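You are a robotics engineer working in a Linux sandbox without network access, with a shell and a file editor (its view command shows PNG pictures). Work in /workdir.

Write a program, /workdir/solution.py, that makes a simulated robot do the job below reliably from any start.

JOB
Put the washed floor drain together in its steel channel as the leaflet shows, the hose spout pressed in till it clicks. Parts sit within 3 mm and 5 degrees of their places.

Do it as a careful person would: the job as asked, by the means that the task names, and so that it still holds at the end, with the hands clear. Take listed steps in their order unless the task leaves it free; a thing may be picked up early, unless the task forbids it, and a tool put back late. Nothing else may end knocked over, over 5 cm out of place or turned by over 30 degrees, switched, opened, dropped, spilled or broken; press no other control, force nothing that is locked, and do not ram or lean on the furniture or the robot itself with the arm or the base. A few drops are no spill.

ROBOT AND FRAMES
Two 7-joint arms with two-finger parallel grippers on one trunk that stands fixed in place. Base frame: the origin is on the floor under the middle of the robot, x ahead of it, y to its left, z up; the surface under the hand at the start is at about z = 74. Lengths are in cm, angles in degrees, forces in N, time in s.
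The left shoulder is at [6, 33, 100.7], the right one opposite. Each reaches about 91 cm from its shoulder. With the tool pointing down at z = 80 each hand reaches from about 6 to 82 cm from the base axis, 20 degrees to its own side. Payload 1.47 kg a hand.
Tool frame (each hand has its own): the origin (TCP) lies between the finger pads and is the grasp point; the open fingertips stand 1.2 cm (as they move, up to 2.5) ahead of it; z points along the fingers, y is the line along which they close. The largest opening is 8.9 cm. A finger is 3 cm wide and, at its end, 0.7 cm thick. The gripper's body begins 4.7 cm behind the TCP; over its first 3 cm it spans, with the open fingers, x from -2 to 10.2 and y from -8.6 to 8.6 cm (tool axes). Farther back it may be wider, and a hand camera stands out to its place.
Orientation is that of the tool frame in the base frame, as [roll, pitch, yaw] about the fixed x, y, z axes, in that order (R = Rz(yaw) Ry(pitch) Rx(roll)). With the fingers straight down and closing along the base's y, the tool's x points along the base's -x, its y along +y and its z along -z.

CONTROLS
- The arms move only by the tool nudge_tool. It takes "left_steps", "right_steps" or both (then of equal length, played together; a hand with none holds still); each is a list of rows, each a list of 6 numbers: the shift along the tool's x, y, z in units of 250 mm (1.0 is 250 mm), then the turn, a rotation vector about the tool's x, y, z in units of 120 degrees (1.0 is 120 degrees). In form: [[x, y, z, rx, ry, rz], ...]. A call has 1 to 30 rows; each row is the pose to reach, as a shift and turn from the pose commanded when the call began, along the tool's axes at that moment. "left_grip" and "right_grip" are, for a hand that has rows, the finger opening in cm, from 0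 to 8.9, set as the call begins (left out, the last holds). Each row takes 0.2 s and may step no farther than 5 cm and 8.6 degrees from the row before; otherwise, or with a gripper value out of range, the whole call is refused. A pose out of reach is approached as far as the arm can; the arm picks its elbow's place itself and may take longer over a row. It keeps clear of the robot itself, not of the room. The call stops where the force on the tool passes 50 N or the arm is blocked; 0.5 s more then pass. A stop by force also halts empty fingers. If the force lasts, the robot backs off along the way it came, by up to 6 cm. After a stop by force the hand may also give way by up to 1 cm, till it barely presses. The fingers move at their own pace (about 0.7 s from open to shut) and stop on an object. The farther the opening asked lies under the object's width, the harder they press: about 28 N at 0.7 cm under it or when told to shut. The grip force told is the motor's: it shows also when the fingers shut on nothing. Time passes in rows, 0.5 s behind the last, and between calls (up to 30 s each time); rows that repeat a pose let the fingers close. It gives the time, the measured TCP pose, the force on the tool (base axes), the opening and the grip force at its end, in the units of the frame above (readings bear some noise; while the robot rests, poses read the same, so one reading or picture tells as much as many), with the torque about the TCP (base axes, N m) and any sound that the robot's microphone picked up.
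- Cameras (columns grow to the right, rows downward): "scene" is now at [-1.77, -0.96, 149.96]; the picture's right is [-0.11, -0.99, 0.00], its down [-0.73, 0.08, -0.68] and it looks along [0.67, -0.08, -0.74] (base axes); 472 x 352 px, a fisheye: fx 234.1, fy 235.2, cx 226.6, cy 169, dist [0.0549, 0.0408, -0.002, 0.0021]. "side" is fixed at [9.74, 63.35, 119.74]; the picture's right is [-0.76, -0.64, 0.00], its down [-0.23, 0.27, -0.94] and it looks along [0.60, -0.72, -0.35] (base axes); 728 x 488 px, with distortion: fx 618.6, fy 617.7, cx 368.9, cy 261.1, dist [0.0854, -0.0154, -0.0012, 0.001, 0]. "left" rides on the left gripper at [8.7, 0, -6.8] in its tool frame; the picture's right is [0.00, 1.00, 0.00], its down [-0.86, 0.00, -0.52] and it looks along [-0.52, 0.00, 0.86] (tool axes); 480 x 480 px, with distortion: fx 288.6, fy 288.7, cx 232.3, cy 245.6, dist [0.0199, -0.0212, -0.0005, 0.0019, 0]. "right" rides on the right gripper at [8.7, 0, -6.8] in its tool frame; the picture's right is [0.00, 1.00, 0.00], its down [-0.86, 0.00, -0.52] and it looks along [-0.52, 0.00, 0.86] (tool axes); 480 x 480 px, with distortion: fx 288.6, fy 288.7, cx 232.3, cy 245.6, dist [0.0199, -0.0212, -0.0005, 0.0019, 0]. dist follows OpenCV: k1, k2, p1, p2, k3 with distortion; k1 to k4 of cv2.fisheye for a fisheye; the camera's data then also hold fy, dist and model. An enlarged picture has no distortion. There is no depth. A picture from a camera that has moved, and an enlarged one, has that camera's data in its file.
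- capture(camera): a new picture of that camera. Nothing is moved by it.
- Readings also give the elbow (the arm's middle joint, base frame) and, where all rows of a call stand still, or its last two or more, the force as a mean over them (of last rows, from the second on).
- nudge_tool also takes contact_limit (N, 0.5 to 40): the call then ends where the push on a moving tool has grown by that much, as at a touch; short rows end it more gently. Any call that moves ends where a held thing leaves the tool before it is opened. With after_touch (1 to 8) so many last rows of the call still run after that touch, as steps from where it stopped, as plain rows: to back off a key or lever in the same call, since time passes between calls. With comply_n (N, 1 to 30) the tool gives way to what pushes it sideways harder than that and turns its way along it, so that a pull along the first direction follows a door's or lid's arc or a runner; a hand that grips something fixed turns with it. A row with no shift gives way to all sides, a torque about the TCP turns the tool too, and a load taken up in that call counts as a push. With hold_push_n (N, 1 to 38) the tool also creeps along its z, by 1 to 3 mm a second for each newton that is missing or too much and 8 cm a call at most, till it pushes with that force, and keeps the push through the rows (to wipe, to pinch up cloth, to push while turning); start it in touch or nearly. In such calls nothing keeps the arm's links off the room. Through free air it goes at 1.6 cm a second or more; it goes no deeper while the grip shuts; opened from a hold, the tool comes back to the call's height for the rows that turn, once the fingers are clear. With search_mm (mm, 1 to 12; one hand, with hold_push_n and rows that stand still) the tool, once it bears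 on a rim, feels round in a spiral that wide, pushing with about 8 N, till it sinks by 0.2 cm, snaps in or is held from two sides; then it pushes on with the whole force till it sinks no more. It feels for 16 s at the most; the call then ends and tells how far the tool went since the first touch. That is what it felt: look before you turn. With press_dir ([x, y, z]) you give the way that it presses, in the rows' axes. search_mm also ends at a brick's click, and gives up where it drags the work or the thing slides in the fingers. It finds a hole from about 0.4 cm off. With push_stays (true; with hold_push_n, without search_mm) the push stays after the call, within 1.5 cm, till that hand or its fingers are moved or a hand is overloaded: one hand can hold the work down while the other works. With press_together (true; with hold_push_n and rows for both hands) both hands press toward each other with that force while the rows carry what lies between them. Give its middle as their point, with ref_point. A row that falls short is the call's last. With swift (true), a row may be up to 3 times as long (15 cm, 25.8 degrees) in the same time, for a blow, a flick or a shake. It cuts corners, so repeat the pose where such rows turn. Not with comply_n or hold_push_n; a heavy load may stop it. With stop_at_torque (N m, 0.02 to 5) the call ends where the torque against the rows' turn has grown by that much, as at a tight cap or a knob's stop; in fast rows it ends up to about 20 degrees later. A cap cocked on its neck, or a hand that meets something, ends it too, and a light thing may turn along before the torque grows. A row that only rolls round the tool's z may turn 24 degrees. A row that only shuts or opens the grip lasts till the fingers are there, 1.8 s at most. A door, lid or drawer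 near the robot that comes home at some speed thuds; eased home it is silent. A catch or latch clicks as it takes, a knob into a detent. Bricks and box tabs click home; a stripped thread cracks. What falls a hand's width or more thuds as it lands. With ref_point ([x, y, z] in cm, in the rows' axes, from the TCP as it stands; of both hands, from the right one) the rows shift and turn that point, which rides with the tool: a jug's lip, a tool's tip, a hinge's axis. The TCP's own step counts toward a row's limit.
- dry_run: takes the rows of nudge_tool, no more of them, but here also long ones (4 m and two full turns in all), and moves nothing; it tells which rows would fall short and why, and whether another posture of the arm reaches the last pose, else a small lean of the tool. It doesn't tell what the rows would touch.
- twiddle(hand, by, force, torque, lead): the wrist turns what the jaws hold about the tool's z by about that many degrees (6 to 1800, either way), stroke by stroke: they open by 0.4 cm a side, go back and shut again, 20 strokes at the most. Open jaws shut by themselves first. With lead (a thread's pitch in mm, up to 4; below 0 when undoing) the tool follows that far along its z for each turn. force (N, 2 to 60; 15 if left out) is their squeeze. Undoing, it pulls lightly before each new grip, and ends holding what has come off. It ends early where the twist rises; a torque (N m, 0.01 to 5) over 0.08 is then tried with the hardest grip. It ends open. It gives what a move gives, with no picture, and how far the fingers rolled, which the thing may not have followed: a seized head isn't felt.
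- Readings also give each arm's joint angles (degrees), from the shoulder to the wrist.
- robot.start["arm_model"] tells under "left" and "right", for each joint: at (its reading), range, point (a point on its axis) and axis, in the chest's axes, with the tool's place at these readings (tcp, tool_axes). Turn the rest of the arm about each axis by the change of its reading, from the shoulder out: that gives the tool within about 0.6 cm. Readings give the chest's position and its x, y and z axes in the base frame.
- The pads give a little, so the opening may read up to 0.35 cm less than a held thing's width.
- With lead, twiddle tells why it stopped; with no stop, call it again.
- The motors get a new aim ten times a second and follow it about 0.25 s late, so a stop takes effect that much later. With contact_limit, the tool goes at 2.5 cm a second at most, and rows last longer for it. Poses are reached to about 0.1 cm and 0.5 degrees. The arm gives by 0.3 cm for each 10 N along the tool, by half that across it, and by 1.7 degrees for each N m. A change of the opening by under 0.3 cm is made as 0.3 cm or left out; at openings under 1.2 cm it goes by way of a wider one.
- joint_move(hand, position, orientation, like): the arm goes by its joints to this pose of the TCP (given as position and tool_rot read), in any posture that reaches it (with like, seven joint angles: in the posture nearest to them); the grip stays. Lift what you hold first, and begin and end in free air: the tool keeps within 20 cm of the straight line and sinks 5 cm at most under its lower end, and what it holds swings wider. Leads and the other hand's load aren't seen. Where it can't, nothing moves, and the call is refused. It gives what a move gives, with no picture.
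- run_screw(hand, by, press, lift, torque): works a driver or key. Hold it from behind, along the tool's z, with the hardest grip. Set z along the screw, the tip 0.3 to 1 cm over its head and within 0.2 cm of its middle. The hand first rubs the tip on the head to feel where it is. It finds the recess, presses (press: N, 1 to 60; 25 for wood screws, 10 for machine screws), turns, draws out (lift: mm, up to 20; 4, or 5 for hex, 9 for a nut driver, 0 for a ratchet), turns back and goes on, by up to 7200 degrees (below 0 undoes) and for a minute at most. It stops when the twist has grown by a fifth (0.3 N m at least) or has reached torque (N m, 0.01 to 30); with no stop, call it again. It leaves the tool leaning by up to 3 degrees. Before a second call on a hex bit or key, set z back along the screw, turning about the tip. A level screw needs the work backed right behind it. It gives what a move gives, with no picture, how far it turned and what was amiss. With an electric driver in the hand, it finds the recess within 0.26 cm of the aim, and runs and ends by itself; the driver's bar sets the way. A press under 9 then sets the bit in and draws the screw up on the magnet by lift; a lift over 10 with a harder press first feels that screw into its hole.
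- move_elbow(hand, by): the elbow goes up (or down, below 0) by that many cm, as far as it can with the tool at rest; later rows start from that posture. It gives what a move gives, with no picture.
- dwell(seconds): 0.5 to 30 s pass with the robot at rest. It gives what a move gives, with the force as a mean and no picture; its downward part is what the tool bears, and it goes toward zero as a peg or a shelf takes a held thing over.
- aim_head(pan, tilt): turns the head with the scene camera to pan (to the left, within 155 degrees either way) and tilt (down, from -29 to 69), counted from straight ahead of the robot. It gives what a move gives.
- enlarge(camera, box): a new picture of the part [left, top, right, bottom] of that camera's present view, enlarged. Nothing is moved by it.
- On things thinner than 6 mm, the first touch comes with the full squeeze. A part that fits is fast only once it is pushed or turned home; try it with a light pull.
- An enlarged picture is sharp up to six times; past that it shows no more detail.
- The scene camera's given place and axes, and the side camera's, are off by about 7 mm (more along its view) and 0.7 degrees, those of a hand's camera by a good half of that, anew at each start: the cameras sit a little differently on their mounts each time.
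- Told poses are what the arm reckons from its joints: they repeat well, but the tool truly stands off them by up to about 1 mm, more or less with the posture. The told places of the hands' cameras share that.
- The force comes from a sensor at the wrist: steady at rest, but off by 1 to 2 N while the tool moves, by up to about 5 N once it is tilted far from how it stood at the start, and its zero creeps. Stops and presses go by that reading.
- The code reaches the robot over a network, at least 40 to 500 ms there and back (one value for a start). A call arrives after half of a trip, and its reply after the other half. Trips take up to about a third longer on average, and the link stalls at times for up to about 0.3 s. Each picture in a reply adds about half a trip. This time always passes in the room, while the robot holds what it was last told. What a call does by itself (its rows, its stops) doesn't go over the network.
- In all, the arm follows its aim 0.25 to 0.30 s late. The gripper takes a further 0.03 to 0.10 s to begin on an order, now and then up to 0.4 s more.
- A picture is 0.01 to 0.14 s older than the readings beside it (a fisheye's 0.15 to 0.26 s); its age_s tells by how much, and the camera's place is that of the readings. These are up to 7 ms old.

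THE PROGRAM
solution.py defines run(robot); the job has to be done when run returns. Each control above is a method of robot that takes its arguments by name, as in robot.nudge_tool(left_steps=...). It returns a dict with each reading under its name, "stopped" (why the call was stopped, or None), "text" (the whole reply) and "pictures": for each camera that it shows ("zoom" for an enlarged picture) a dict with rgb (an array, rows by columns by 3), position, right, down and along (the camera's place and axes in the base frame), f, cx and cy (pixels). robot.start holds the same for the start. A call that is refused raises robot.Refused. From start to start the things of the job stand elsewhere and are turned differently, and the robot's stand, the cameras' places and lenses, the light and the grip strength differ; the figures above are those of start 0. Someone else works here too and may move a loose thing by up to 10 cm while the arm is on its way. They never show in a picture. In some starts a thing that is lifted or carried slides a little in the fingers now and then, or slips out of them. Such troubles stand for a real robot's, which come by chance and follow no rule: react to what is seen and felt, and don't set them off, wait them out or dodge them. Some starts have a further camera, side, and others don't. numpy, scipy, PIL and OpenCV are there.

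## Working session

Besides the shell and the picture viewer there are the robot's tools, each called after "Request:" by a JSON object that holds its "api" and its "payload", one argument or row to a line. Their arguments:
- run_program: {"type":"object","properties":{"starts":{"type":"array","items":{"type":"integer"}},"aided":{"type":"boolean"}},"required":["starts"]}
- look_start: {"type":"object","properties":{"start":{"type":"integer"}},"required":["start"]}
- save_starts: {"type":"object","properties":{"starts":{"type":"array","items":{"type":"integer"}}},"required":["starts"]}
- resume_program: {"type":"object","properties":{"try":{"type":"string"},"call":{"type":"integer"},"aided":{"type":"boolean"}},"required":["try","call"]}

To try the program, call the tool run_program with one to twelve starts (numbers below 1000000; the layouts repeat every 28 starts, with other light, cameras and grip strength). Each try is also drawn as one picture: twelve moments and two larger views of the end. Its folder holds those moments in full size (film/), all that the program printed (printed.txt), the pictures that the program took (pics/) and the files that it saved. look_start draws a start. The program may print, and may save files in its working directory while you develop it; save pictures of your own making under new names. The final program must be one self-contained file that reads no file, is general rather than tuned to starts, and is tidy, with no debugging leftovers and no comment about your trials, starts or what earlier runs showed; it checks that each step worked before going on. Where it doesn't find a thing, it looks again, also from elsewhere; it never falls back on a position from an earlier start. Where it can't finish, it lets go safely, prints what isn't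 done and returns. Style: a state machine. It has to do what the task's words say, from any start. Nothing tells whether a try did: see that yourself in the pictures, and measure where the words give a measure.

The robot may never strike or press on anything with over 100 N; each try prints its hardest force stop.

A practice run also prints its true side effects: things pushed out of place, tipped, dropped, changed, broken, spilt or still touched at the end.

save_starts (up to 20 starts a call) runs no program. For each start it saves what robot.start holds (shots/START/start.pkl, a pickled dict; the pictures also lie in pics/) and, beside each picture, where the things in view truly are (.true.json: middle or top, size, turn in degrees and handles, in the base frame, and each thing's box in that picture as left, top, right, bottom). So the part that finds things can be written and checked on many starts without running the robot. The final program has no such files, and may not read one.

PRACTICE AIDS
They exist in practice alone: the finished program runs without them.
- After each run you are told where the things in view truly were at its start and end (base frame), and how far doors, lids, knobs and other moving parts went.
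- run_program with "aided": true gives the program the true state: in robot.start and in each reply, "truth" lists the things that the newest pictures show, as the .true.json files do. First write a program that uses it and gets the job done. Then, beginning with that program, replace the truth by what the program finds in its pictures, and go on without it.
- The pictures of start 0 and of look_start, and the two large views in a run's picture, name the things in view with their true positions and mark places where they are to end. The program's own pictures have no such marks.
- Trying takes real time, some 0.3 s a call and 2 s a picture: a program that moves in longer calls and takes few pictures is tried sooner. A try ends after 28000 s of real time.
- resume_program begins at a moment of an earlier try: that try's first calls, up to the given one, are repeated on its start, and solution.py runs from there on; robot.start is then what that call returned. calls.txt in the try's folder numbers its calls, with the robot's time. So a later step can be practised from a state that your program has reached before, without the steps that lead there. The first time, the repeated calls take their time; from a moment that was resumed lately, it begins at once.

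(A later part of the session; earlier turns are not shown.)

```bash
cd /workdir; cat dev/src/40_planning* dev/src/50_hand*
```

```text
# ---------------------------------------------------------------- arm and planning

HEADROOM = 11       # the arms travel this high over the table: clear of the channel, wherever it may have been moved
STANDOFF = 7        # how far a hand stays back before and after a handover
OVERRUN = 0.35      # by how much a part may come down deeper than it is meant to
LOOSENING = 0.8     # how far the fingers open to let go in a narrow place
BRUSH = 0.22        # how much closer than to other things they may come to a soft part that lies askew
DETOURS = ((4, 0), (3, 4), (9, 5), (15, 3), (15, 12), (2, 12))      # up, and back toward the shoulder


class Arm:
    """The kinematics of one arm. Its postures keep the elbow up and the third joint at zero."""

    def __init__(self, start, name):
        model = start['arm_model'][name]
        self.chest = pose(np.array(start['chest axes']).T, start['chest position'])
        self.at, self.points, self.axes = np.array(model['at']), np.array(model['point']), unit(np.array(model['axis']))
        self.tool = pose(Rotation.from_matrix(np.array(model['tool_axes']).T).as_matrix(), model['tcp'])
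        self.mirror = np.sign(self.axes[0, 2])
        self.shoulder = put(self.chest, self.points[1])
        self.side = np.sign(self.shoulder[1])
        tool, joints = self.forward(np.zeros((1, 7)))
        self.tool_at_zero = (inv(self.chest) @ tool[0])[:3, :3]
        self.wrist = put(inv(tool[0]), joints[0, 5]) @ self.tool_at_zero.T
        self.upper, self.fore = np.diff(joints[0, [1, 3, 5]], axis=0) @ self.chest[:3, :3] @ (1j, 0, 1)

    def forward(self, q):
        """The tool's poses and the joints' places for a stack of postures."""
        T, joints = np.tile(self.chest, (len(q), 1, 1)), []
        for point, axis, angle in zip(self.points, self.axes, np.radians(q - self.at).T):
            joints.append(put(T, point))
            link = np.tile(np.eye(4), (len(q), 1, 1))
            link[:, :3, :3] = Rotation.from_rotvec(angle[:, None] * axis).as_matrix()
            link[:, :3, 3] = point - link[:, :3, :3] @ point
            T = T @ link
        return T @ self.tool, np.stack(joints, 1)

    def solve(self, poses):
        """The postures for a stack of tool poses, and how awkward each is (infinite if out of reach)."""
        poses = inv(self.chest) @ poses
        R = poses[:, :3, :3] @ self.tool_at_zero.T
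        base = poses[:, :3, 3] + R[:, :, 2] * self.wrist[2] - self.points[1]
        a, b, offset = abs(self.upper), abs(self.fore), 0 * base
        for _ in range(12):
            wrist = base + offset
            pan, reach = np.arctan2(wrist[:, 1], wrist[:, 0]), wrist[:, 2] + 1j * norm(wrist[:, :2], axis=1)
            bend = np.arccos(np.clip((abs(reach) ** 2 - a * a - b * b) / (2 * a * b), -1, 1))
            upper = np.angle(reach / (a + b * np.exp(1j * bend)))
            pitch = upper + bend - np.angle(self.fore)
            fore = Rotation.from_euler('ZY', np.c_[pan, pitch]).as_matrix()
            hand = np.swapaxes(fore, 1, 2) @ R
            before, offset = offset, unit(fore[:, :, 2] - R[:, :, 2] * hand[:, 2, 2:]) * -self.wrist[0]
        lift = upper - np.angle(self.upper)
        q = np.degrees(np.c_[pan, lift, 0 * pan, pitch - lift, np.arctan2(hand[:, 1, 2], hand[:, 0, 2]),
                             np.arccos(np.clip(hand[:, 2, 2], -1, 1)), np.arctan2(hand[:, 2, 1], -hand[:, 2, 0])])
        q[:, ::2] *= self.mirror
        fine = ((norm(offset - before, axis=1) < 0.05) & (np.abs(q[:, [0, 1, 4, 6]]) < (120, 105, 150, 160)).all(1)
                & (q[:, 3] > 36) & (q[:, 3] < 165) & (q[:, 5] > 12) & (q[:, 5] < 160))
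        cost = (2 * ramp(q[:, 3], 65, 36) ** 2 + ramp(q[:, 3], 130, 165) + ramp(q[:, 5], 40, 12) ** 2
                + 0.5 * (q[:, 4] / 100) ** 2 + 0.5 * (q[:, 6] / 140) ** 4)
        return q, np.where(fine, cost, np.inf)

    def limbs(self, q):
        """The balls of forearm and upper arm for a stack of postures."""
        joints = self.forward(q)[1]
        shoulder, elbow, wrist = joints[:, 1], joints[:, 3], joints[:, 5]
        centres = np.hstack([np.linspace(wrist, elbow, 7, axis=1), np.linspace(elbow, shoulder, 4, axis=1)])
        return np.dstack([centres, np.full(centres.shape[:2], 6.0)])

    def body(self, q, width):
        return np.concatenate([placed(sweep(width), self.forward(q)[0]), self.limbs(q)], 1)


@dataclass
class Scene:
    """What stands in the way: the table top and some things; the gripper may come closer to them by slack."""
    table: float
    things: list
    slack: float = 0

    def aloft(self):
        return Scene(self.table + HEADROOM, self.things)

    def climb(self, shape, T):
        """How far a thing at pose T has to rise to travel."""
        return max(self.table + HEADROOM + 1.8 - put(T, shape.sparse)[:, 2].min(), 3)

    def room(self, balls, limit=1.5):
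        room = np.minimum(balls[..., 2] - balls[..., 3] - self.table, limit)
        for thing in self.things:
            room = np.minimum(room, thing.shape.room(put(inv(thing.pose), balls[..., :3]), balls[..., 3], limit))
        return room

    def bears(self, shape, T):
        """Whether a thing could lie at this pose: neither afloat nor sunk into something."""
        skin, core = (dots(put(T, shape.middle + k * (shape.cloud - shape.middle))) for k in (1, 0.5))
        return self.room(skin).min() < 0.5 and self.room(core).min() > 0.16

    def tightness(self, widths, poses):
        """How close the gripper comes to anything at these openings and poses; infinite if it would touch."""
        balls = placed(sweep(*widths), poses)
        room, finger = self.room(balls) + self.slack, balls[..., 3] < 0.5
        fingers, rest = room[finger].min(), room[~finger].min()
        if fingers < 0.08 or rest < 0.4:
            return np.inf
        return ramp(fingers, 0.3, 0.08) * 0.3 + ramp(rest, 1.5, 0.4) ** 2 * 1.5


def route(climb, aside=(0, 0, 0)):
    """The shifts that lead out from a place: first aside, then up."""
    return np.array([shift(p) for p in (*steps(np.zeros(3), aside, 0.5)[:-1], *steps(aside, aside + climb * UP, 1))])


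def beside(points):
    """How far points in the channel's frame stay outside its rim, seen from above."""
    return (np.abs(points[:, :2]) - CHANNEL.half[:2]).max(1).min()


def ways_out(thing, channel):
    """The shortest level shifts after which a thing can be lifted past the channel's rim; more if it lies far under."""
    points = put(inv(channel.pose) @ thing.pose, thing.shape.sparse)
    if points[:, 2].max() > 7 or beside(points) > 2:
        return [np.zeros(3)]
    ways = [np.zeros(3)] * int(beside(points) > 0.4)
    for heading in range(0, 360, 30):
        for way in steps(np.zeros(3), turn('z', heading)[:3, 0] * 14, 0.5)[1:]:
            if CHANNEL.room(points + way, np.zeros(len(points)), 1).min() < 0.15:
                break
            if beside(points + way) > 2 and norm(way) > 2:
                ways.append(channel.pose[:3, :3] @ way)
                break
    return sorted(ways, key=norm)[:3 if beside(points) > -4 else 6]


def best_pose(arm, poses, scene, tightness, routes, extra=0):
    """The handiest of these tool poses from which the arm can also follow one of the routes: (cost, index, route)."""
    q, cost = arm.solve(poses)
    cost, best, ends = cost + extra, (np.inf, None, None), np.array([shifts[-1] for shifts in routes])
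    for i in np.argsort(cost):
        if cost[i] >= best[0]:
            break
        if cost[i] + tightness(poses[[i]]) >= best[0]:
            continue
        for shifts, above, cost_above in zip(routes, *arm.solve(ends @ poses[i])):
            total = cost[i] + cost_above / 3 + 0.3 * norm(shifts[-1, :2, 3])
            if (total < best[0] and np.abs(above - q[i]).max() < 60
                    and scene.room(arm.limbs(np.array([q[i], above]))).min() > 0.5):
                total += tightness(shifts @ poses[i])
                best = (total, i, shifts) if total < best[0] else best
    return best


def repeats(poses, tried):
    """A cost for each of these tool poses that grows with how often the like of it has been tried."""
    change = (poses - np.reshape(tried, (-1, 1, 4, 4)))[:, :, :3]
    return 2.5 * ((norm(change[..., 3], axis=2) < 1.5) & (norm(change[..., :3], axis=(2, 3)) < 0.6)).sum(0)


def plan_pick(arm, thing, grip, scene, routes, tried):
    """How to take a thing out of a scene with this grip, rather not as already tried: (cost, tool pose, route)."""
    def tightness(poses):
        around = scene.tightness((grip.opening, grip.width), poses)
        return around if np.isinf(around) else around + itself.tightness([grip.opening], poses)

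    itself = Scene(-np.inf, [thing], BRUSH * (thing.kind.soft and thing.askew))
    poses = thing.swivelled(grip.swivel) @ thing.kind.spins @ grip.pose
    poses = poses[(poses[:, 2, 2] < -0.45) & (np.abs(poses[:, 2, 1]) < (0.5 if thing.kind.spin else 0.35))]
    if not len(poses):
        return np.inf, None, None
    extra = 1.5 * (1 + poses[:, 2, 2]) + repeats(poses, tried)
    cost, i, shifts = best_pose(arm, poses, scene, tightness, routes, extra)
    return cost, None if i is None else poses[i], shifts


def plan_release(arm, grip, places, scene, climb, extra=0):
    """How to bring a held part down to one of these poses and let go: (cost, index)."""
    tightness = partial(scene.tightness, (grip.width, grip.width + LOOSENING))
    return best_pose(arm, places @ grip.pose, scene, tightness, [route(climb)], extra)[:2]


def plan_handover(giver, given, taker, taken, kind, scene):
    """Where in the air the taker can get its grip on a part that the giver holds: (cost, part's pose, taker's grip)."""
    def clearance(grip):
        room = 1
        for back, (still, moving) in product((0, 1, 2, 4), ((given, grip), (grip, given))):
            room = min(room, gap(placed(sweep(still.width), still.pose),
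                                 placed(sweep(moving.width, moving.opening), moving.pose @ shift(0, 0, -back))))
            if room < 0.3:
                break
        return room

    takes = np.array([shift(x, 0, scene.table + z) @ aim(-taker.side * heading, lean) @ turn('z', roll)
                      for (x, z), heading, lean, roll
                      in product(((46, 24), (54, 27)), (45, 70, 95), range(15, 91, 15), range(0, 360, 30))])
    q_take, cost_take = taker.solve(takes)
    cost_take += taker.solve(takes @ shift(0, 0, -STANDOFF))[1]
    best = np.inf, None, None
    for spin in kind.spins:
        grip = replace(taken, pose=spin @ taken.pose)
        room = clearance(grip)
        if room < 0.3:
            continue
        gives = takes @ inv(grip.pose) @ given.pose
        q_give, cost = giver.solve(gives)
        cost += giver.solve(gives @ shift(0, 0, -STANDOFF))[1] + cost_take + 3 * (1 - room)
        for i in np.argsort(cost)[:6]:
            if cost[i] < best[0]:
                a, b = taker.body(q_take[[i]], grip.opening)[0], giver.body(q_give[[i]], given.width)[0]
                limbs = min(gap(taker.limbs(q_take[[i]])[0], b), gap(giver.limbs(q_give[[i]])[0], a))
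                if limbs > 4 and scene.aloft().room(np.vstack([a, b])).min() > 1:
                    best = cost[i], takes[i] @ inv(grip.pose), grip
    return best


def plan_way(arm, start, goal, width, load, scene, other):
    """Tool poses that lead from the posture start to goal, clear of the scene and of the other arm's balls."""
    def free(a, b):
        postures = steps(a, b, 2)
        balls = np.concatenate([arm.body(postures, width), placed(load, arm.forward(postures)[0])], 1)
        return min(scene.room(balls).min(), min(gap(row, other) for row in balls[::2]) - 1)

    def detours(T):
        inward = unit((arm.shoulder - T[:3, 3]) * (1, 1, 0))
        poses = [shift(UP * up + inward * back) @ T for up, back in DETOURS]
        q, cost = arm.solve(np.array(poses + [T @ shift(0, 0, -10)]))
        return [[]] + [[posture] for posture in q[np.isfinite(cost)]]

    end = arm.solve(goal[None])[0][0]
    needed = min(1.2, free(start, start) - 0.25, free(end, end) - 0.25)
    ways = [[start, *a, *b, end] for a, b in product(detours(arm.forward(start[None])[0][0]), detours(goal))]
    clear = lru_cache(None)(lambda a, b: free(np.array(a), np.array(b)) >= needed)
    for way in sorted(ways, key=lambda way: norm(np.diff(way, axis=0), axis=1).sum()):
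        legs = list(zip(way, way[1:]))
        if all(clear(tuple(a), tuple(b)) for a, b in legs):
            return arm.forward(np.vstack([steps(a, b, 0.5) for a, b in legs]))[0]
    return None


def plan_looks(hand, points, scene, earlier, leans, count=3):
    """Tool poses that show these points on a slant and otherwise than the earlier views did, the best first."""
    middle, arm, lens, other, load = points.mean(0), hand.arm, hand.lens_pose, hand.other.bulk, hand.load_balls
    near = max(21, 1.9 * norm(points - middle, axis=1).max())
    choices = list(product(range(0, 360, 15), leans, np.radians((31, 14)), (1, 1.25, 1.6, 2.1)))
    poses = np.array([shift(middle) @ aim(heading, lean) @ shift(-lens[:3, 3])
                      @ shift(near * far * np.sin(a), 0, -near * far * np.cos(a)) for heading, lean, a, far in choices])
    cameras = poses @ lens
    sights = unit(middle - cameras[:, :3, 3])
    q, cost = arm.solve(poses)
    cost += 1.5 * np.array(choices)[:, 3] + np.abs(angle_between(sights, -UP) - 32) / 12
    cost += norm(q - hand.posture, axis=1) / 120
    for view in earlier:
        cost += 3 * ramp(angle_between(sights, middle - view.eye), 45, 10)
        cost += 2 * ramp(angle_between(cameras[:, :3, 0], view.T[:3, 0]), 70, 20)
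    local = put(inv(cameras), points)
    cost += 8 * (np.abs(local[..., :2]).max(-1) > 0.76 * local[..., 2]).mean(1)
    best = []
    for i in np.argsort(cost)[:np.isfinite(cost).sum()]:
        if len(best) == count and cost[i] > best[-1][0]:
            break
        body = np.vstack([arm.body(q[[i]], hand.width)[0], placed(load, poses[i])])
        if scene.aloft().room(body).min() >= 1.5 and gap(body, other) > 4:
            hidden = 1 - in_sight(cameras[i, :3, 3], points, np.vstack([body, other]), scene.things).mean()
            best = sorted(best + [(cost[i] + 10 * hidden, i)])[:count]
    return [poses[i] for _, i in best]


# ---------------------------------------------------------------- the robot

class Trouble(Exception):
    """A step did not work out."""


class Lost(Trouble):
    """The part is not where it should be."""


class Link:
    """The robot's controls, with its latest readings and a count of the clicks it has heard."""

    def __init__(self, robot):
        self.robot, self.reading, self.clicks = robot, dict(robot.start), 0

    def call(self, control, **arguments):
        try:
            reply = getattr(self.robot, control)(**arguments)
        except self.robot.Refused as refusal:
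            raise Trouble(f'{control} was refused: {refusal}') from refusal
        self.reading.update(reply)
        self.clicks += bool(re.search('heard:.*(snap|click)', reply['text']))
        return reply


class Hand:
    """One arm with its gripper and camera, and the part that it holds."""

    def __init__(self, link, name):
        self.link, self.name, self.arm, self.camera = link, name, Arm(link.reading, name), Camera()
        self.bias = np.zeros(3)     # added to its readings, so that both hands agree on where the channel is
        self.lens = View.of(link.reading['pictures'][name], Camera(), None)
        self.lens_pose = inv(self.pose) @ self.lens.told
        self.home = shift(30, 50 * self.arm.side, 108) @ aim(0, 15)
        self.other = self.load = self.grip = None
        self.asked = WIDEST

    def read(self, what):
        return np.array(self.link.reading[f'{self.name}_{what}'], float)

    @property
    def pose(self):
        return shift(self.read('position') + self.bias) @ turn('xyz', self.read('tool_rot'))

    @property
    def posture(self):
        return self.read('joint angles')

    @property
    def width(self):
        return float(self.read('width'))

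    @property
    def parked(self):
        return apart(self.pose, self.home)[0] < 3

    @property
    def balls(self):
        return np.vstack([placed(sweep(self.width), self.pose), self.arm.limbs(self.posture[None])[0]])

    @property
    def load_balls(self):
        """What it holds, as balls in the tool's frame."""
        points = put(inv(self.grip.pose), self.load.shape.sparse) if self.load else np.zeros((0, 3))
        return dots(points, 0.3)

    @property
    def bulk(self):
        return np.vstack([self.balls, placed(self.load_balls, self.pose)])

    def look(self, point=None, radius=None):
        """A picture of the surroundings of a point, or of all that the camera sees."""
        size = self.lens.size.min()
        corner, side = np.zeros(2), size
        if point is not None:
            local = put(inv(self.pose @ self.lens_pose @ self.camera.mount), point)
            depth = max(local[2], 1)
            side = np.clip(2 * radius * self.lens.focus * norm(local) / depth ** 2, size / 5, size)
            corner = np.clip(local[:2] / depth * self.lens.focus + self.lens.centre - side / 2, 0, size - side)
        reply = self.link.call('enlarge', camera=self.name, box=[int(v) for v in (*corner, *(corner + side))])
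        view = View.of(reply['pictures']['zoom'], self.camera, np.vstack([self.balls, self.other.balls]))
        view.told = shift(self.bias) @ view.told
        self.mind_loads()
        return view

    def mind_loads(self):
        """Keeps track of what the hands hold, and notices when it is gone."""
        for hand in (self.other, self):
            part = hand.load
            if part:
                part.pose = hand.pose @ inv(hand.grip.pose)
                if hand.width < hand.asked + 0.2:
                    hand.load = None
                    raise Lost(f'the {part.kind.name} has slipped out of the fingers')

    def play(self, poses, opening=None, **options):
        """Runs through these poses; tells whether it got to the end."""
        if opening is not None:
            options[f'{self.name}_grip'] = self.asked = float(np.clip(opening, 0, WIDEST))
        for chunk in np.array_split(poses, (len(poses) + 29) // 30):
            start = self.pose
            rows = [np.r_[put(inv(start), T[:3, 3]) / 25, rotation_vector(start, T) / 120].tolist() for T in chunk]
            reply = self.link.call('nudge_tool', **{f'{self.name}_steps': rows}, **options)
            options.pop(f'{self.name}_grip', None)
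            self.mind_loads()
            if reply['stopped'] or (apart(self.pose, chunk[-1]) > (1, 4)).any():
                return False
        return True

    def set_fingers(self, opening):
        self.play([self.pose] * 4, opening)

    def take(self, part, grip):
        self.set_fingers(grip.width - 1)
        if not -0.55 < self.width - grip.width < 0.35:
            raise Trouble(f'the fingers closed to {self.width:.1f} cm on the {part.kind.name}')
        self.load, self.grip = part, replace(grip, pose=inv(part.pose) @ self.pose)

    def release(self, opening):
        self.load = None
        self.set_fingers(opening)

    def back_off(self, scene):
        """Gets clear of whatever it was near to, and unwinds an arm that has twisted out of its usual posture."""
        if not self.load and self.read('grip_force') > 2.5:
            self.set_fingers(self.width + LOOSENING)
        if gap(self.bulk, self.other.bulk) < 4 and not self.load:
            self.move(self.pose @ shift(0, 0, -STANDOFF))
        self.lift(scene)
        q, cost = self.arm.solve(shift(0, 0, 9) @ self.pose[None])
        if np.isfinite(cost[0]) and np.abs(q[0] - self.posture).max() > 70 and gap(self.bulk, self.other.bulk) > 15:
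            self.rise(9)
            self.swing(self.pose)

    def move(self, goal):
        """Goes straight to goal through free air; coming off a push, that takes a second go."""
        for _ in range(2):
            if self.play(line(self.pose, goal, 2, 4) + [goal]):
                return
            if self.link.reading['stopped']:
                break
        raise Trouble(f'the {self.name} hand was held up')

    def feel(self, goal, force, step):
        """Goes straight toward goal until the force has grown by so much; tells whether it got there."""
        return self.play(line(self.pose, goal, step, 2), contact_limit=force)

    def push(self, goal, force):
        """Bears toward goal with up to this force; an aim that is left beyond the tool is then taken back to it."""
        self.feel(goal, force, max(0.18, apart(self.pose, goal)[0] / 29))
        if not self.link.reading['stopped']:
            self.play(line(self.pose, shift(self.pose[:3, 3] - goal[:3, 3]) @ self.pose, 3, 2))

    def trim(self, goal):
        """Takes out what is left between the tool and goal."""
        if (apart(self.pose, goal) > (0.07, 0.4)).any():
            self.move(goal)

    def rise(self, height):
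        if height > 0.1:
            self.move(shift(0, 0, height) @ self.pose)

    def lift(self, scene):
        """Rises to the travelling height."""
        self.rise(scene.aloft().table + 1 - (self.bulk[:, 2] - self.bulk[:, 3]).min())

    def swing(self, goal):
        """Goes to goal by its joints, into the posture that the planner reckons with; this takes much free air."""
        angles = Rotation.from_matrix(goal[:3, :3]).as_euler('xyz', degrees=True)
        self.link.call('joint_move', hand=self.name, position=(goal[:3, 3] - self.bias).tolist(),
                       orientation=angles.tolist(), like=self.arm.solve(goal[None])[0][0].tolist())
        self.link.call('dwell', seconds=0.5)
        self.mind_loads()
        if (apart(self.pose, goal) > (1, 4)).any():
            raise Trouble(f'the {self.name} hand did not arrive')

    def raise_elbow(self):
        """Brings the elbow back up if it has drifted aside."""
        q, cost = self.arm.solve(self.pose[None])
        if np.isinf(cost[0]) or norm(self.arm.forward(q)[1][0, 3] - self.read('elbow')) > 5:
            self.link.call('move_elbow', hand=self.name, by=15)
            self.mind_loads()

    def way_to(self, goal, scene, opening=None):
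        width = max(self.width, opening or 0)
        return plan_way(self.arm, self.posture, goal, width, self.load_balls, scene, self.other.bulk)

    def travel(self, goal, scene, opening=None):
        """Goes to goal around everything in the scene; where it falls short, it plans anew."""
        self.lift(scene)
        for _ in range(3):
            way = self.way_to(goal, scene.aloft(), opening)
            if way is None:
                raise Trouble(f'there is no free way for the {self.name} hand')
            rows, stride = [self.pose], (2.2, 4.5) if self.load else (3.2, 6.5)
            for T, following in zip(way, [*way[1:], goal]):
                if (apart(rows[-1], following) > stride).any():
                    rows.append(T)
            for leg in np.array_split(rows[1:] + [goal, goal], len(rows) // 13 + 1):
                arrived, opening = self.play(leg, opening), None
                if 'force' in (self.link.reading['stopped'] or ''):
                    raise Trouble(f'the {self.name} hand met something')
                self.raise_elbow()
                if not arrived:
                    break
            else:
                return
        raise Trouble(f'the {self.name} hand did not arrive')

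    def park(self, scene):
        if not self.parked:
            self.travel(self.home, scene)

    def look_at(self, points, scene, earlier=(), margin=2, leans=()):
        """Goes to where these points show well, at one of these leans if it can, and takes a picture of them."""
        middle = points.mean(0)
        for choice in filter(len, (leans, range(-30, 61, 15))):
            for goal in plan_looks(self, points, scene, earlier, choice):
                if self.way_to(goal, scene) is not None:
                    self.travel(goal, scene)
                    return self.look(middle, norm(points - middle, axis=1).max() + margin)
        raise Trouble(f'the {self.name} hand finds no place to look from')
```

```bash
cd /workdir; sed -n 1,470p dev/src/60_job.py
```

```text
# ---------------------------------------------------------------- the job

class State(Enum):
    PREPARE = auto()
    SURVEY = auto()
    CALIBRATE = auto()
    TAKE_STOCK = auto()
    NEXT_PART = auto()
    SEARCH = auto()
    FIND = auto()
    PLAN = auto()
    MAKE_ROOM = auto()
    DRAW_NEAR = auto()
    TOPPLE = auto()
    PICK = auto()
    INSPECT = auto()
    HAND_OVER = auto()
    PUT_DOWN = auto()
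    SEAT = auto()
    CHECK = auto()
    PRESS = auto()
    REVIEW = auto()
    PUSH_BACK = auto()
    RECOVER = auto()
    LET_GO = auto()
    FINISH = auto()
    END = auto()


AFTER_TROUBLE = {State.PUSH_BACK: State.FINISH, State.LET_GO: State.FINISH, State.FINISH: State.END}


@dataclass
class Move:
    """A planned step: the state that carries it out, with the hand, the grip, the pose and the route that it needs."""
    cost: float = np.inf
    state: State = None
    hand: Hand = None
    grip: Grip = None
    target: np.ndarray = None
    route: np.ndarray = None


def cheapest(moves):
    return min(moves, key=lambda move: move.cost, default=Move())


@dataclass
class Effort:
    """What has been tried with the present part, so that no failure is repeated in the same way."""
    clicks: int = 0             # those heard before it
    steps: int = 0
    troubles: int = 0
    troubles_in_hand: int = 0
    searches: int = 0
    presses: int = 0
    last_seen: np.ndarray = None
    picks: list = field(default_factory=list)
    refusing_seats: list = field(default_factory=list)
    false_spots: list = field(default_factory=list)
    poor_views: list = field(default_factory=list)


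TABLE = 74
STAND = 23      # the robot's own stand shows up to here, and is as dark as the seal
# Where a hand looks over the table from, round by round: x, y (to its own side), z, heading (outward), lean.
OVERVIEWS = ((50, 20, 112, 0, 42), (56, 38, 111, -10, 36), (44, 24, 112, 0, 12), (44, 46, 112, 20, 40),
             (42, 4, 112, 0, 36), (62, 14, 111, 0, 22))
HEAD_PANS = (0, 12, -12)
CALIBRATION_LEANS = ((45, 55), (0, 10), (0, 10), (0, 10), (45, 55))
GLIMPSED, SURE, PLAIN = 1.2, 1.4, 1.9   # scores by which a thing counts as seen from afar, from close by, beyond doubt
SUPPORTED = 0.36                        # the share of its outline that has to show where a thing is expected
# How a held part may have slid: along the tool's x and z, and about its y.
SMALL_SLIPS = ((0, 0, 0), (0, 0, 14), (0, 0, -14), (0.6, 0, 0), (-0.6, 0, 0), (0, 0.6, 0))
LARGE_SLIPS = tuple(product((0, -1.2, 1.2), (0, 1), (0, -20, 20, -40, 40, -65, 65)))
NUDGES = ((0, 0), (0, 0.15), (0, -0.15), (0.15, 0), (-0.15, 0))
PUSHES = (24, 33, 40)
GIVE = 0.07                             # how far arm and fingers give, in cm for each newton
GRIP_ERROR = 0.15                       # by how much a grip may turn out tighter at the seat than it was planned
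SHOVE = 4                               # how far the channel is pushed at a time to make room
ASTRAY = 4.5                            # from farther off its place than this, it is pushed back in the end
DRAW = 6                                # how far a part is drawn nearer at a time
SPREAD = 2.6                            # the opening for pushing a ring over: too wide for it to slip over both fingers
MOST_STEPS = 100                        # for one part
MOST_SETBACKS = 4                       # how often the job goes back to a part that was done


class Job:
    def __init__(self, robot):
        self.link = Link(robot)
        self.hands = left, right = Hand(self.link, 'left'), Hand(self.link, 'right')
        left.other, right.other = right, left
        self.table = TABLE
        self.leaflet, self.channel = Thing(KINDS['leaflet']), Thing(KINDS['channel'])
        self.parts = [Thing(KINDS[name]) for name in ORDER]
        self.lid = self.grate, _ = self.parts[-2:]
        self.hand, self.part, self.move, self.effort = left, None, None, Effort()
        self.overviews, self.rounds, self.setbacks, self.calibrated, self.lost = [], 0, 0, False, False
        self.shoved = np.zeros(3)

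    def run(self, state=State.PREPARE):
        while state is not State.END:
            self.effort.steps += 1
            if self.effort.steps > MOST_STEPS and state is not State.FINISH:
                state = State.LET_GO
            try:
                state = getattr(self, state.name.lower())()
            except (Trouble, ValueError, IndexError, cv2.error) as trouble:     # also a degenerate view or plan
                print(f'{state.name}: {trouble}')
                self.lost |= isinstance(trouble, Lost)
                state = AFTER_TROUBLE.get(state, State.RECOVER)
        missing = [part.kind.name for part in self.parts if not part.done]
        print('Not done: ' + ', '.join(missing) if missing else 'The drain is put together.')

    # ---- what is known

    def others(self, *things):
        return [t for t in (self.leaflet, self.channel, *self.parts) if t.pose is not None and t not in things]

    def scene(self, *without):
        return Scene(self.table, self.others(*without, *(hand.load for hand in self.hands)))

    @property
    def drain(self):
        return [self.channel] + [part for part in self.parts if part.done]

    @property
    def cover(self):
        """The thing by which the drain's place is told: the grate once it is on, till then the channel."""
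        return self.grate if self.grate.done else self.channel

    @property
    def free_seats(self):
        """The poses in the channel's frame that the present part may end in."""
        kind = self.part.kind
        taken = [part.seat for part in self.drain if part.kind is kind]
        return np.concatenate([seat @ kind.spins for seat in kind.seats if all(apart(seat, T)[0] > 1 for T in taken)])

    @property
    def out_of_turn(self):
        """Whether a part that comes before the present one has to be done again."""
        return not all(part.done for part in self.parts[:self.parts.index(self.part)])

    @property
    def clicked(self):
        return self.link.clicks > self.effort.clicks

    def misfit(self, part):
        """A part's shift from its seat, and its angle to it."""
        T = inv(self.channel.pose) @ part.pose
        angle = apart(part.seat, T)[1] if part.kind.spin else angle_between(T[:3, 2], UP)
        return put(T, part.shape.middle) - put(part.seat, part.shape.middle), angle

    def entered(self, part):
        """Whether a part stands in the guide that leads to its seat."""
        off, angle = self.misfit(part)
        return norm(off[:2]) < 0.8 and off[2] < part.kind.mouth + 0.3 and angle < 16

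    def place_drain(self, T):
        """Takes T for the cover's pose, and moves the whole drain with it."""
        cover = self.cover
        T = min(T @ cover.kind.spins, key=lambda spun: apart(spun, cover.pose)[1])
        self.channel.pose = flattened(T if cover is self.channel else T @ inv(cover.seat))
        for part in self.drain[1:]:
            part.pose = self.channel.pose @ part.seat

    def nearest_hand(self, point):
        return min(self.hands, key=lambda hand: norm(point - hand.arm.shoulder) - 5 * (hand is self.hand))

    def use(self, hand):
        """Makes this the working hand and parks the other one, after making way for it if need be."""
        self.hand, other = hand, hand.other
        if not (other.parked or hand.parked) and other.way_to(other.home, self.scene().aloft()) is None:
            hand.park(self.scene())
        other.park(self.scene())
        return hand

    # ---- measuring and handling

    def take_overviews(self):
        x, y, z, heading, lean = OVERVIEWS[self.rounds % len(OVERVIEWS)]
        self.rounds += 1
        self.overviews = []
        for hand in (self.hand, self.hand.other):
            goal = shift(x, y * hand.arm.side, z) @ aim(heading * hand.arm.side, lean)
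            self.use(hand).travel(goal, self.scene(), WIDEST)
            self.overviews.append(hand.look())
            if hand.camera.table_tint is None:
                hand.camera.table_tint = np.median(self.overviews[-1].tint()[0][100:300].reshape(-1, 2), axis=0)

    def score(self, kind, T, views, others):
        """How well the views bear out a thing, less what speaks against that place."""
        middle = put(T, kind.shape.middle)
        if middle[0] < STAND:
            return 0
        disproved = sum(norm(middle - spot) < 2.5 for spot in self.effort.false_spots)
        colourless = kind.colour == 'grey' and kind.seats and middle[2] > self.table + 6
        absurd = len(views) > 1 and self.calibrated and not Scene(self.table, others).bears(kind.shape, T)
        return judge(kind, T, views, others) - 0.3 * disproved + 0.3 * bool(colourless) - 0.6 * absurd

    def spot(self, things, spread):
        """Looks for these things in the overviews; the best matches get their places first."""
        others, found = self.others(), []
        for kind, view in product(dict.fromkeys(thing.kind for thing in things), self.overviews):
            for T in search(kind, view, np.array([62, view.eye[1], self.table]), 45, others, spread):
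                found.append((self.score(kind, T, self.overviews, others), Thing(kind, T)))
        for score, match in sorted(found, key=lambda pair: -pair[0]):
            wanted = [thing for thing in things if thing.kind is match.kind and thing.pose is None]
            if score > GLIMPSED and wanted and not any(match.overlaps(other) for other in self.others()):
                wanted[0].pose = match.pose

    def spot_leaflet(self):
        """Looks for the leaflet, whose print faces the robot, with the head's camera: only that one sees all of it."""
        kind, others = self.leaflet.kind, self.others(self.leaflet)
        self.link.call('aim_head', pan=HEAD_PANS[self.rounds % len(HEAD_PANS)], tilt=44)
        picture = self.link.call('enlarge', camera='scene', box=[100, 45, 355, 300])['pictures']['zoom']
        view = View.of(picture, Camera(), np.vstack([hand.balls for hand in self.hands]))
        matcher = Matcher(view, kind, np.array([85, 0, self.table]), others)
        rests = np.array([kind.resting(*kind.tilts, heading) for heading in range(-40, 41, 8)])
        guesses = [matcher.best(shift(85, y, self.table + z) @ rests, 15)[1]
                   for y, z in product((-25, 0, 25), (0, -2.5, 2.5))]
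        T, support = best_fit(LEAFLET, guesses, [view], others, (3, 3, 3, 0.02, 0.02, 0.3))
        if support > SUPPORTED and judge(kind, T, [view], others) > SURE:
            self.leaflet.pose = shift(*T[:2, 3], self.table) @ kind.resting(*kind.tilts, heading_of(T))

    def measure_leaflet(self):
        """Draws the leaflet's pose onto the overviews, which show its foot."""
        leaflet = self.leaflet
        if leaflet.pose is not None:
            guesses = [shift(x, y, 0) @ leaflet.pose for x, y in product((0, -2, 2), repeat=2)]
            T, support = best_fit(LEAFLET, guesses, self.overviews, self.others(leaflet), ON_TABLE)
            leaflet.pose = T if support > SUPPORTED + 0.14 else leaflet.pose

    def ranked(self, poses, views):
        """Poses of the present part with their scores, the likeliest first."""
        kind, others = self.part.kind, self.others(self.part)
        scored = [(self.score(kind, T, views, others), T) for T in poses
                  if not any(Thing(kind, T).overlaps(other) for other in others if other.kind is kind)]
        return sorted(scored, key=lambda pair: -pair[0]) or [(0, None)]

    def refitted(self, ranking, views, spread):
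        """The best of a ranking's first poses once they are fitted to all these views, with its score."""
        shape, others = self.part.shape, self.others(self.part)
        poses = [best_fit(shape, [T], views, others, spread)[0] for score, T in ranking[:4] if score]
        return self.ranked(poses, views)[0]

    def measure_drain(self, views, least=SUPPORTED):
        cover = self.cover
        T, support = best_fit(cover.shape, [cover.pose], views, self.others(cover), LEVEL)
        if support < (least if apart(T, cover.pose)[0] < 0.3 else SUPPORTED):
            raise Trouble('the channel is not where it was')
        self.place_drain(T)

    def search_drain(self, view, spread):
        """The cover's pose in a view, wherever it may have been moved; None if it does not show."""
        cover, others = self.cover, self.others(*self.drain)
        poses = search(cover.kind, view, cover.pose[:3, 3], 14, others, spread, 2)
        poses.append(best_fit(cover.shape, [cover.pose], [view], others, spread)[0])
        T = max(poses, key=lambda T: judge(cover.kind, T, [view], others))
        if fit(cover.shape, T, [view], others, spread, FINE)[1] > SUPPORTED:
            return min(T @ cover.kind.spins, key=lambda spun: apart(spun, cover.pose)[1])
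        return None

    def forget_lid(self):
        """Takes it that the grate is off, and the spout with it."""
        for part in self.lid:
            part.pose, part.done = None, False

    def shows_bare(self, view):
        """Whether the basket or a comb shows plainly, as neither does under the grate."""
        return any(judge(part.kind, part.pose, [view], self.others(part, *self.lid)) > GLIMPSED
                   for part in self.drain[1:] if not part.kind.pusher and part not in self.lid)

    def spot_loose_grate(self, view):
        """Looks whether the grate lies askew on the channel and hides it."""
        grate, others = self.grate, self.others(self.grate, *self.drain)
        if self.part not in self.lid or any(hand.load is grate for hand in self.hands):
            return False
        poses = search_tumbled(grate.kind, view, put(self.channel.pose, [(x, 0, 11.6) for x in (-7, 7)]), 8, others)
        T, support = best_fit(GRATE, poses, [view], others, LOOSE)
        if support > SUPPORTED + 0.08:
            if grate.done:
                self.forget_lid()
            grate.pose = T
        return grate.pose is T

    def locate_drain(self, hand):
        """Finds the drain afresh, in two views that agree; returns them."""
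        views, found = [], []
        for _ in range(4):
            views.append(hand.look_at(self.channel.top, self.scene(), views, margin=2 if found else 12))
            if self.grate.done and self.shows_bare(views[-1]):
                self.forget_lid()
            T = self.search_drain(views[-1], LEVEL)
            if T is None and self.spot_loose_grate(views[-1]):
                T = self.search_drain(views[-1], LEVEL)
            if T is not None:
                found = [view for view in found if apart(T, self.cover.pose)[0] < 1] + views[-1:]
                self.place_drain(T)
            if len(found) == 2:
                self.measure_drain(found)
                return found
        raise Trouble('the channel does not show')

    def measure_load(self, hand, views):
        """Finds how the held part sits in the fingers."""
        part, tool = hand.load, hand.pose
        for slips in (SMALL_SLIPS, LARGE_SLIPS):
            guesses = [tool @ shift(x, 0, z) @ turn('y', a) @ inv(hand.grip.pose) for x, z, a in slips]
            T, support = best_fit(part.shape, guesses, views, self.others(part), IN_HAND, tool[:3, :3])
            if support > SUPPORTED + 0.08:
                break
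        if support < SUPPORTED:
            raise Trouble(f'the {part.kind.name} does not show in the fingers')
        part.pose, hand.grip = T, replace(hand.grip, pose=inv(T) @ tool)

    def leave(self, climb):
        """Lets go and rises; a part that clings to a finger is gripped again."""
        hand, part = self.hand, self.part
        hand.release(hand.grip.width + LOOSENING)
        inward = put(inv(hand.grip.pose), part.shape.middle)[1]
        if abs(inward) > 1.5 and not part.kind.spin:
            hand.move(hand.pose @ shift(0, np.sign(inward) * LOOSENING / 2, 0))
            hand.set_fingers(hand.grip.width + 2 * LOOSENING)
            if part.middle[2] < self.table + 3:     # a leaning finger stays wedged in the bore till it is set upright
                tips = hand.pose @ shift(0, 0, fingertip(hand.width))
                hand.feel(shift(tips[:3, 3]) @ aim(heading_of(tips)) @ inv(tips) @ hand.pose, 8, 0.3)
        hand.rise(3)
        view, others = hand.look(part.middle + 1.5 * UP, part.shape.radius + 3), self.others(part)
        stayed = fit(part.shape, part.pose, [view], others, LOOSE)
        hanging = [hand.pose @ shift(0, y, 0) @ inv(hand.grip.pose) for y in (0, -LOOSENING, LOOSENING)]
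        came = best_fit(part.shape, hanging, [view], others, LOOSE)
        if came[1] > max(stayed[1], SUPPORTED) and came[0][2, 3] - part.pose[2, 3] > 2:
            part.pose = hanging[0]
            hand.take(part, hand.grip)
            raise Trouble(f'the {part.kind.name} clings to a finger')
        hand.rise(climb - 3)

    def reach_down(self, goal, height, opening):
        """Brings the planned hand down to goal from this height over it, and returns the hand."""
        hand = self.use(self.move.hand)
        hand.travel(shift(0, 0, height) @ goal, self.scene(), opening)
        if not hand.feel(goal, 6, 0.4):
            raise Trouble('the fingers met something')
        return hand

    def shove(self):
        """Pushes the channel along as planned, and finds it again."""
        start = self.move.target
        hand = self.reach_down(start, 6, WIDEST)
        self.shoved += unit(self.move.route[:3, 3]) * SHOVE
        hand.feel(self.move.route @ start, 30, 0.25)
        hand.move(start)
        self.locate_drain(hand)

    # ---- planning

    def plan_seat(self, hand, grip):
        if not grip.final:
            return Move()
        kind, seats = self.part.kind, self.free_seats
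        scene = replace(self.scene(self.part), slack=GRIP_ERROR if hand.load else 0)
        places = self.channel.pose @ shift(0, 0, kind.entry - OVERRUN) @ seats
        detour = [apart(hand.pose, place @ grip.pose) @ (0.01, 0.004) * bool(hand.load) for place in places]
        refused = [sum(2 * (apart(seat, T) < (1, 20)).sum() for T in self.effort.refusing_seats) for seat in seats]
        climb = scene.climb(kind.shape, places[0])
        cost, i = plan_release(hand.arm, grip, places, scene, climb, np.add(detour, refused))
        return Move(cost, State.SEAT, hand, grip, None if i is None else seats[i])

    def seating_grips(self, hand):
        """A few different grips with which this hand could seat the part."""
        grips = [grip for grip in self.part.kind.grips if not grip.swivel]
        return distinct(grips, 4, lambda grip: np.isfinite(self.plan_seat(hand, grip).cost))

    def plan_hand_over(self, hand, grip, takes):
        kind, scene, moves = self.part.kind, self.scene(self.part), []
        for take in takes:
            cost, place, taken = plan_handover(hand.arm, grip, hand.other.arm, take, kind, scene)
            if place is not None:
                moves.append(Move(3 + cost + taken.cost, State.HAND_OVER, hand, taken, place))
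        return cheapest(moves)

    def plan_put_down(self, hand, grip):
        """The best way to lay the held part on a free spot: upright, else as it can rest, else to tip over."""
        kind, scene, moves = self.part.kind, self.scene(self.part), []
        spots = np.array([(x, y, self.table + 2) for x, y in product(range(36, 69, 4), range(-40, 41, 4))], float)
        room = Scene(-np.inf, scene.things).room(dots(spots, kind.shape.radius), 7)
        cost = np.abs(spots[:, :2] - (46, 10 * hand.arm.side)).sum(1) / 6 - room
        spots = spots[np.argsort(np.where(room > 1, cost, np.inf))[:min((room > 1).sum(), 12):2]]
        ways = [(12 if tilt else 6, [T @ kind.spins for T in rests]) for tilt, rests in zip(kind.tilts, kind.rests)]
        held = [kind.grounded(aim(heading, 10) @ inv(grip.pose)) for heading in range(0, 360, 20)]
        tips = Scene(0, []).room(placed(sweep(grip.width), held[0] @ grip.pose)).min()
        ways.append((16, shift(0, 0, max(0.2 - tips, 0)) @ held))
        for penalty, rests in ways:
            places = np.array([shift(x, y, self.table) @ rests for x, y, _ in spots]).reshape(-1, 4, 4)
            places = places[(places @ grip.pose)[:, 2, 2] < -0.4]
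            if len(places):
                aside = np.abs(places[:, 1, 3]) / 30
                cost, i = plan_release(hand.arm, grip, shift(0, 0, 0.15) @ places, scene, HEADROOM + 1.8, aside)
                moves.append(Move(cost + penalty, State.PUT_DOWN, hand, grip, None if i is None else places[i]))
        return cheapest(moves)

    def plan_regrip(self, hand, grip, takes):
        """The best way to a new grip: one of those that the other hand takes, or any after laying the part down."""
        return cheapest([self.plan_hand_over(hand, grip, takes), self.plan_put_down(hand, grip)])

    def plan_shove(self, gain, spared):
        """The best way to push the channel along with both fingers, past the spared things; gain rates each shift."""
        scene, moves = self.scene(), []
        for heading, hand in product((0, 90, 180, 270), self.hands):
            frame = self.channel.pose @ turn('z', heading)
            way = frame[:3, 0] * SHOVE
            if gain(way) < 0.5 or Scene(-np.inf, spared).room(self.channel.swept(way)).min() < 0.3:
                continue
            side = frame @ shift(-CHANNEL.half[heading // 90 % 2] - 2.6, 0, 7.8)
            poses = np.array([side @ aim(back, lean) @ shift(0, 0, -fingertip(WIDEST))
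                              for back, lean in product((0, 180), (0, 12, -12))])
            push = shift(frame[:3, 0] * (SHOVE + 1))
            tightness, strain = partial(scene.tightness, [WIDEST]), hand.arm.solve(push @ poses)[1]
            cost, i, _ = best_pose(hand.arm, poses, scene, tightness, [route(6)], strain)
            if i is not None:
                cost += 16 - gain(way) + 15 * (norm(self.shoved + way) > ASTRAY)
                moves.append(Move(cost, State.MAKE_ROOM, hand, None, poses[i], push))
        return cheapest(moves)

    def plan_room(self):
        """The best way to push the channel off the part, which its feet may graze."""
        part, to_channel = self.part, inv(self.channel.pose)
        points = put(part.pose, part.shape.sparse)

        def gain(way):
            grazed = cKDTree(self.channel.swept(way)[:, :3]).query(points)[0] < 0.6
            before, after = (beside(put(to_channel, [part.middle - p])) for p in (0, way))
            return (after - before - 8 * grazed.mean()) * (norm(self.shoved + way) < ASTRAY + SHOVE)

        if points[:, 2].max() > self.table + 7 or beside(put(to_channel, points)) > 7:
            return Move()
        return self.plan_shove(gain, self.others(part, *self.drain))

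    def plan_draw(self):
        """The best way to draw the part nearer over the table: the grate under both fingertips, others between them."""
        def tightness(poses):
            return scene.tightness((opening, 3), poses) + Scene(-np.inf, [part]).tightness([opening], poses[:1])

        part, scene, moves = self.part, self.scene(self.part), []
        opening = 3 if part is self.grate else WIDEST
        for hand, bearing in product(self.hands, (0, -30, 30, -55, 55)):
            x, y, _ = part.middle - hand.arm.shoulder
            heading = np.degrees(np.arctan2(y, x))
            way = turn('z', heading + bearing)[:3, 0] * -DRAW
            if Scene(-np.inf, scene.things).room(part.swept(way)).min() < 0.5:
                continue
            if part is self.grate:
                spots = put(part.pose, list(product(range(-12, 13, 3), (-4.4, 0, 4.4), (0.9,))))
            else:
                spots = [(*(part.middle + 0.7 * unit(way))[:2], self.table + 0.4)]
            poses = np.array([shift(p) @ fingertips(heading + swing, lean, 3)
                              for p, swing, lean in product(spots, (0, -25, 25, -50, 50), range(14, 48, 3))])
            lever = np.abs(np.cross(unit(way), poses[:, :3, 3] - part.middle)[:, 2])
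            cost, i, _ = best_pose(hand.arm, poses, scene, tightness, [np.vstack([route(4, way), route(6)])], lever / 4)
            if i is not None:
                grip = Grip(inv(part.pose) @ poses[i], opening)
                moves.append(Move(cost + abs(bearing) / 20, State.DRAW_NEAR, hand, grip, poses[i], shift(way)))
        return cheapest(moves)

    def plan_topple(self):
        """The best way to push the part over by its top: to where it has room, and onto its foot if it can be."""
        def tightness(poses):
```

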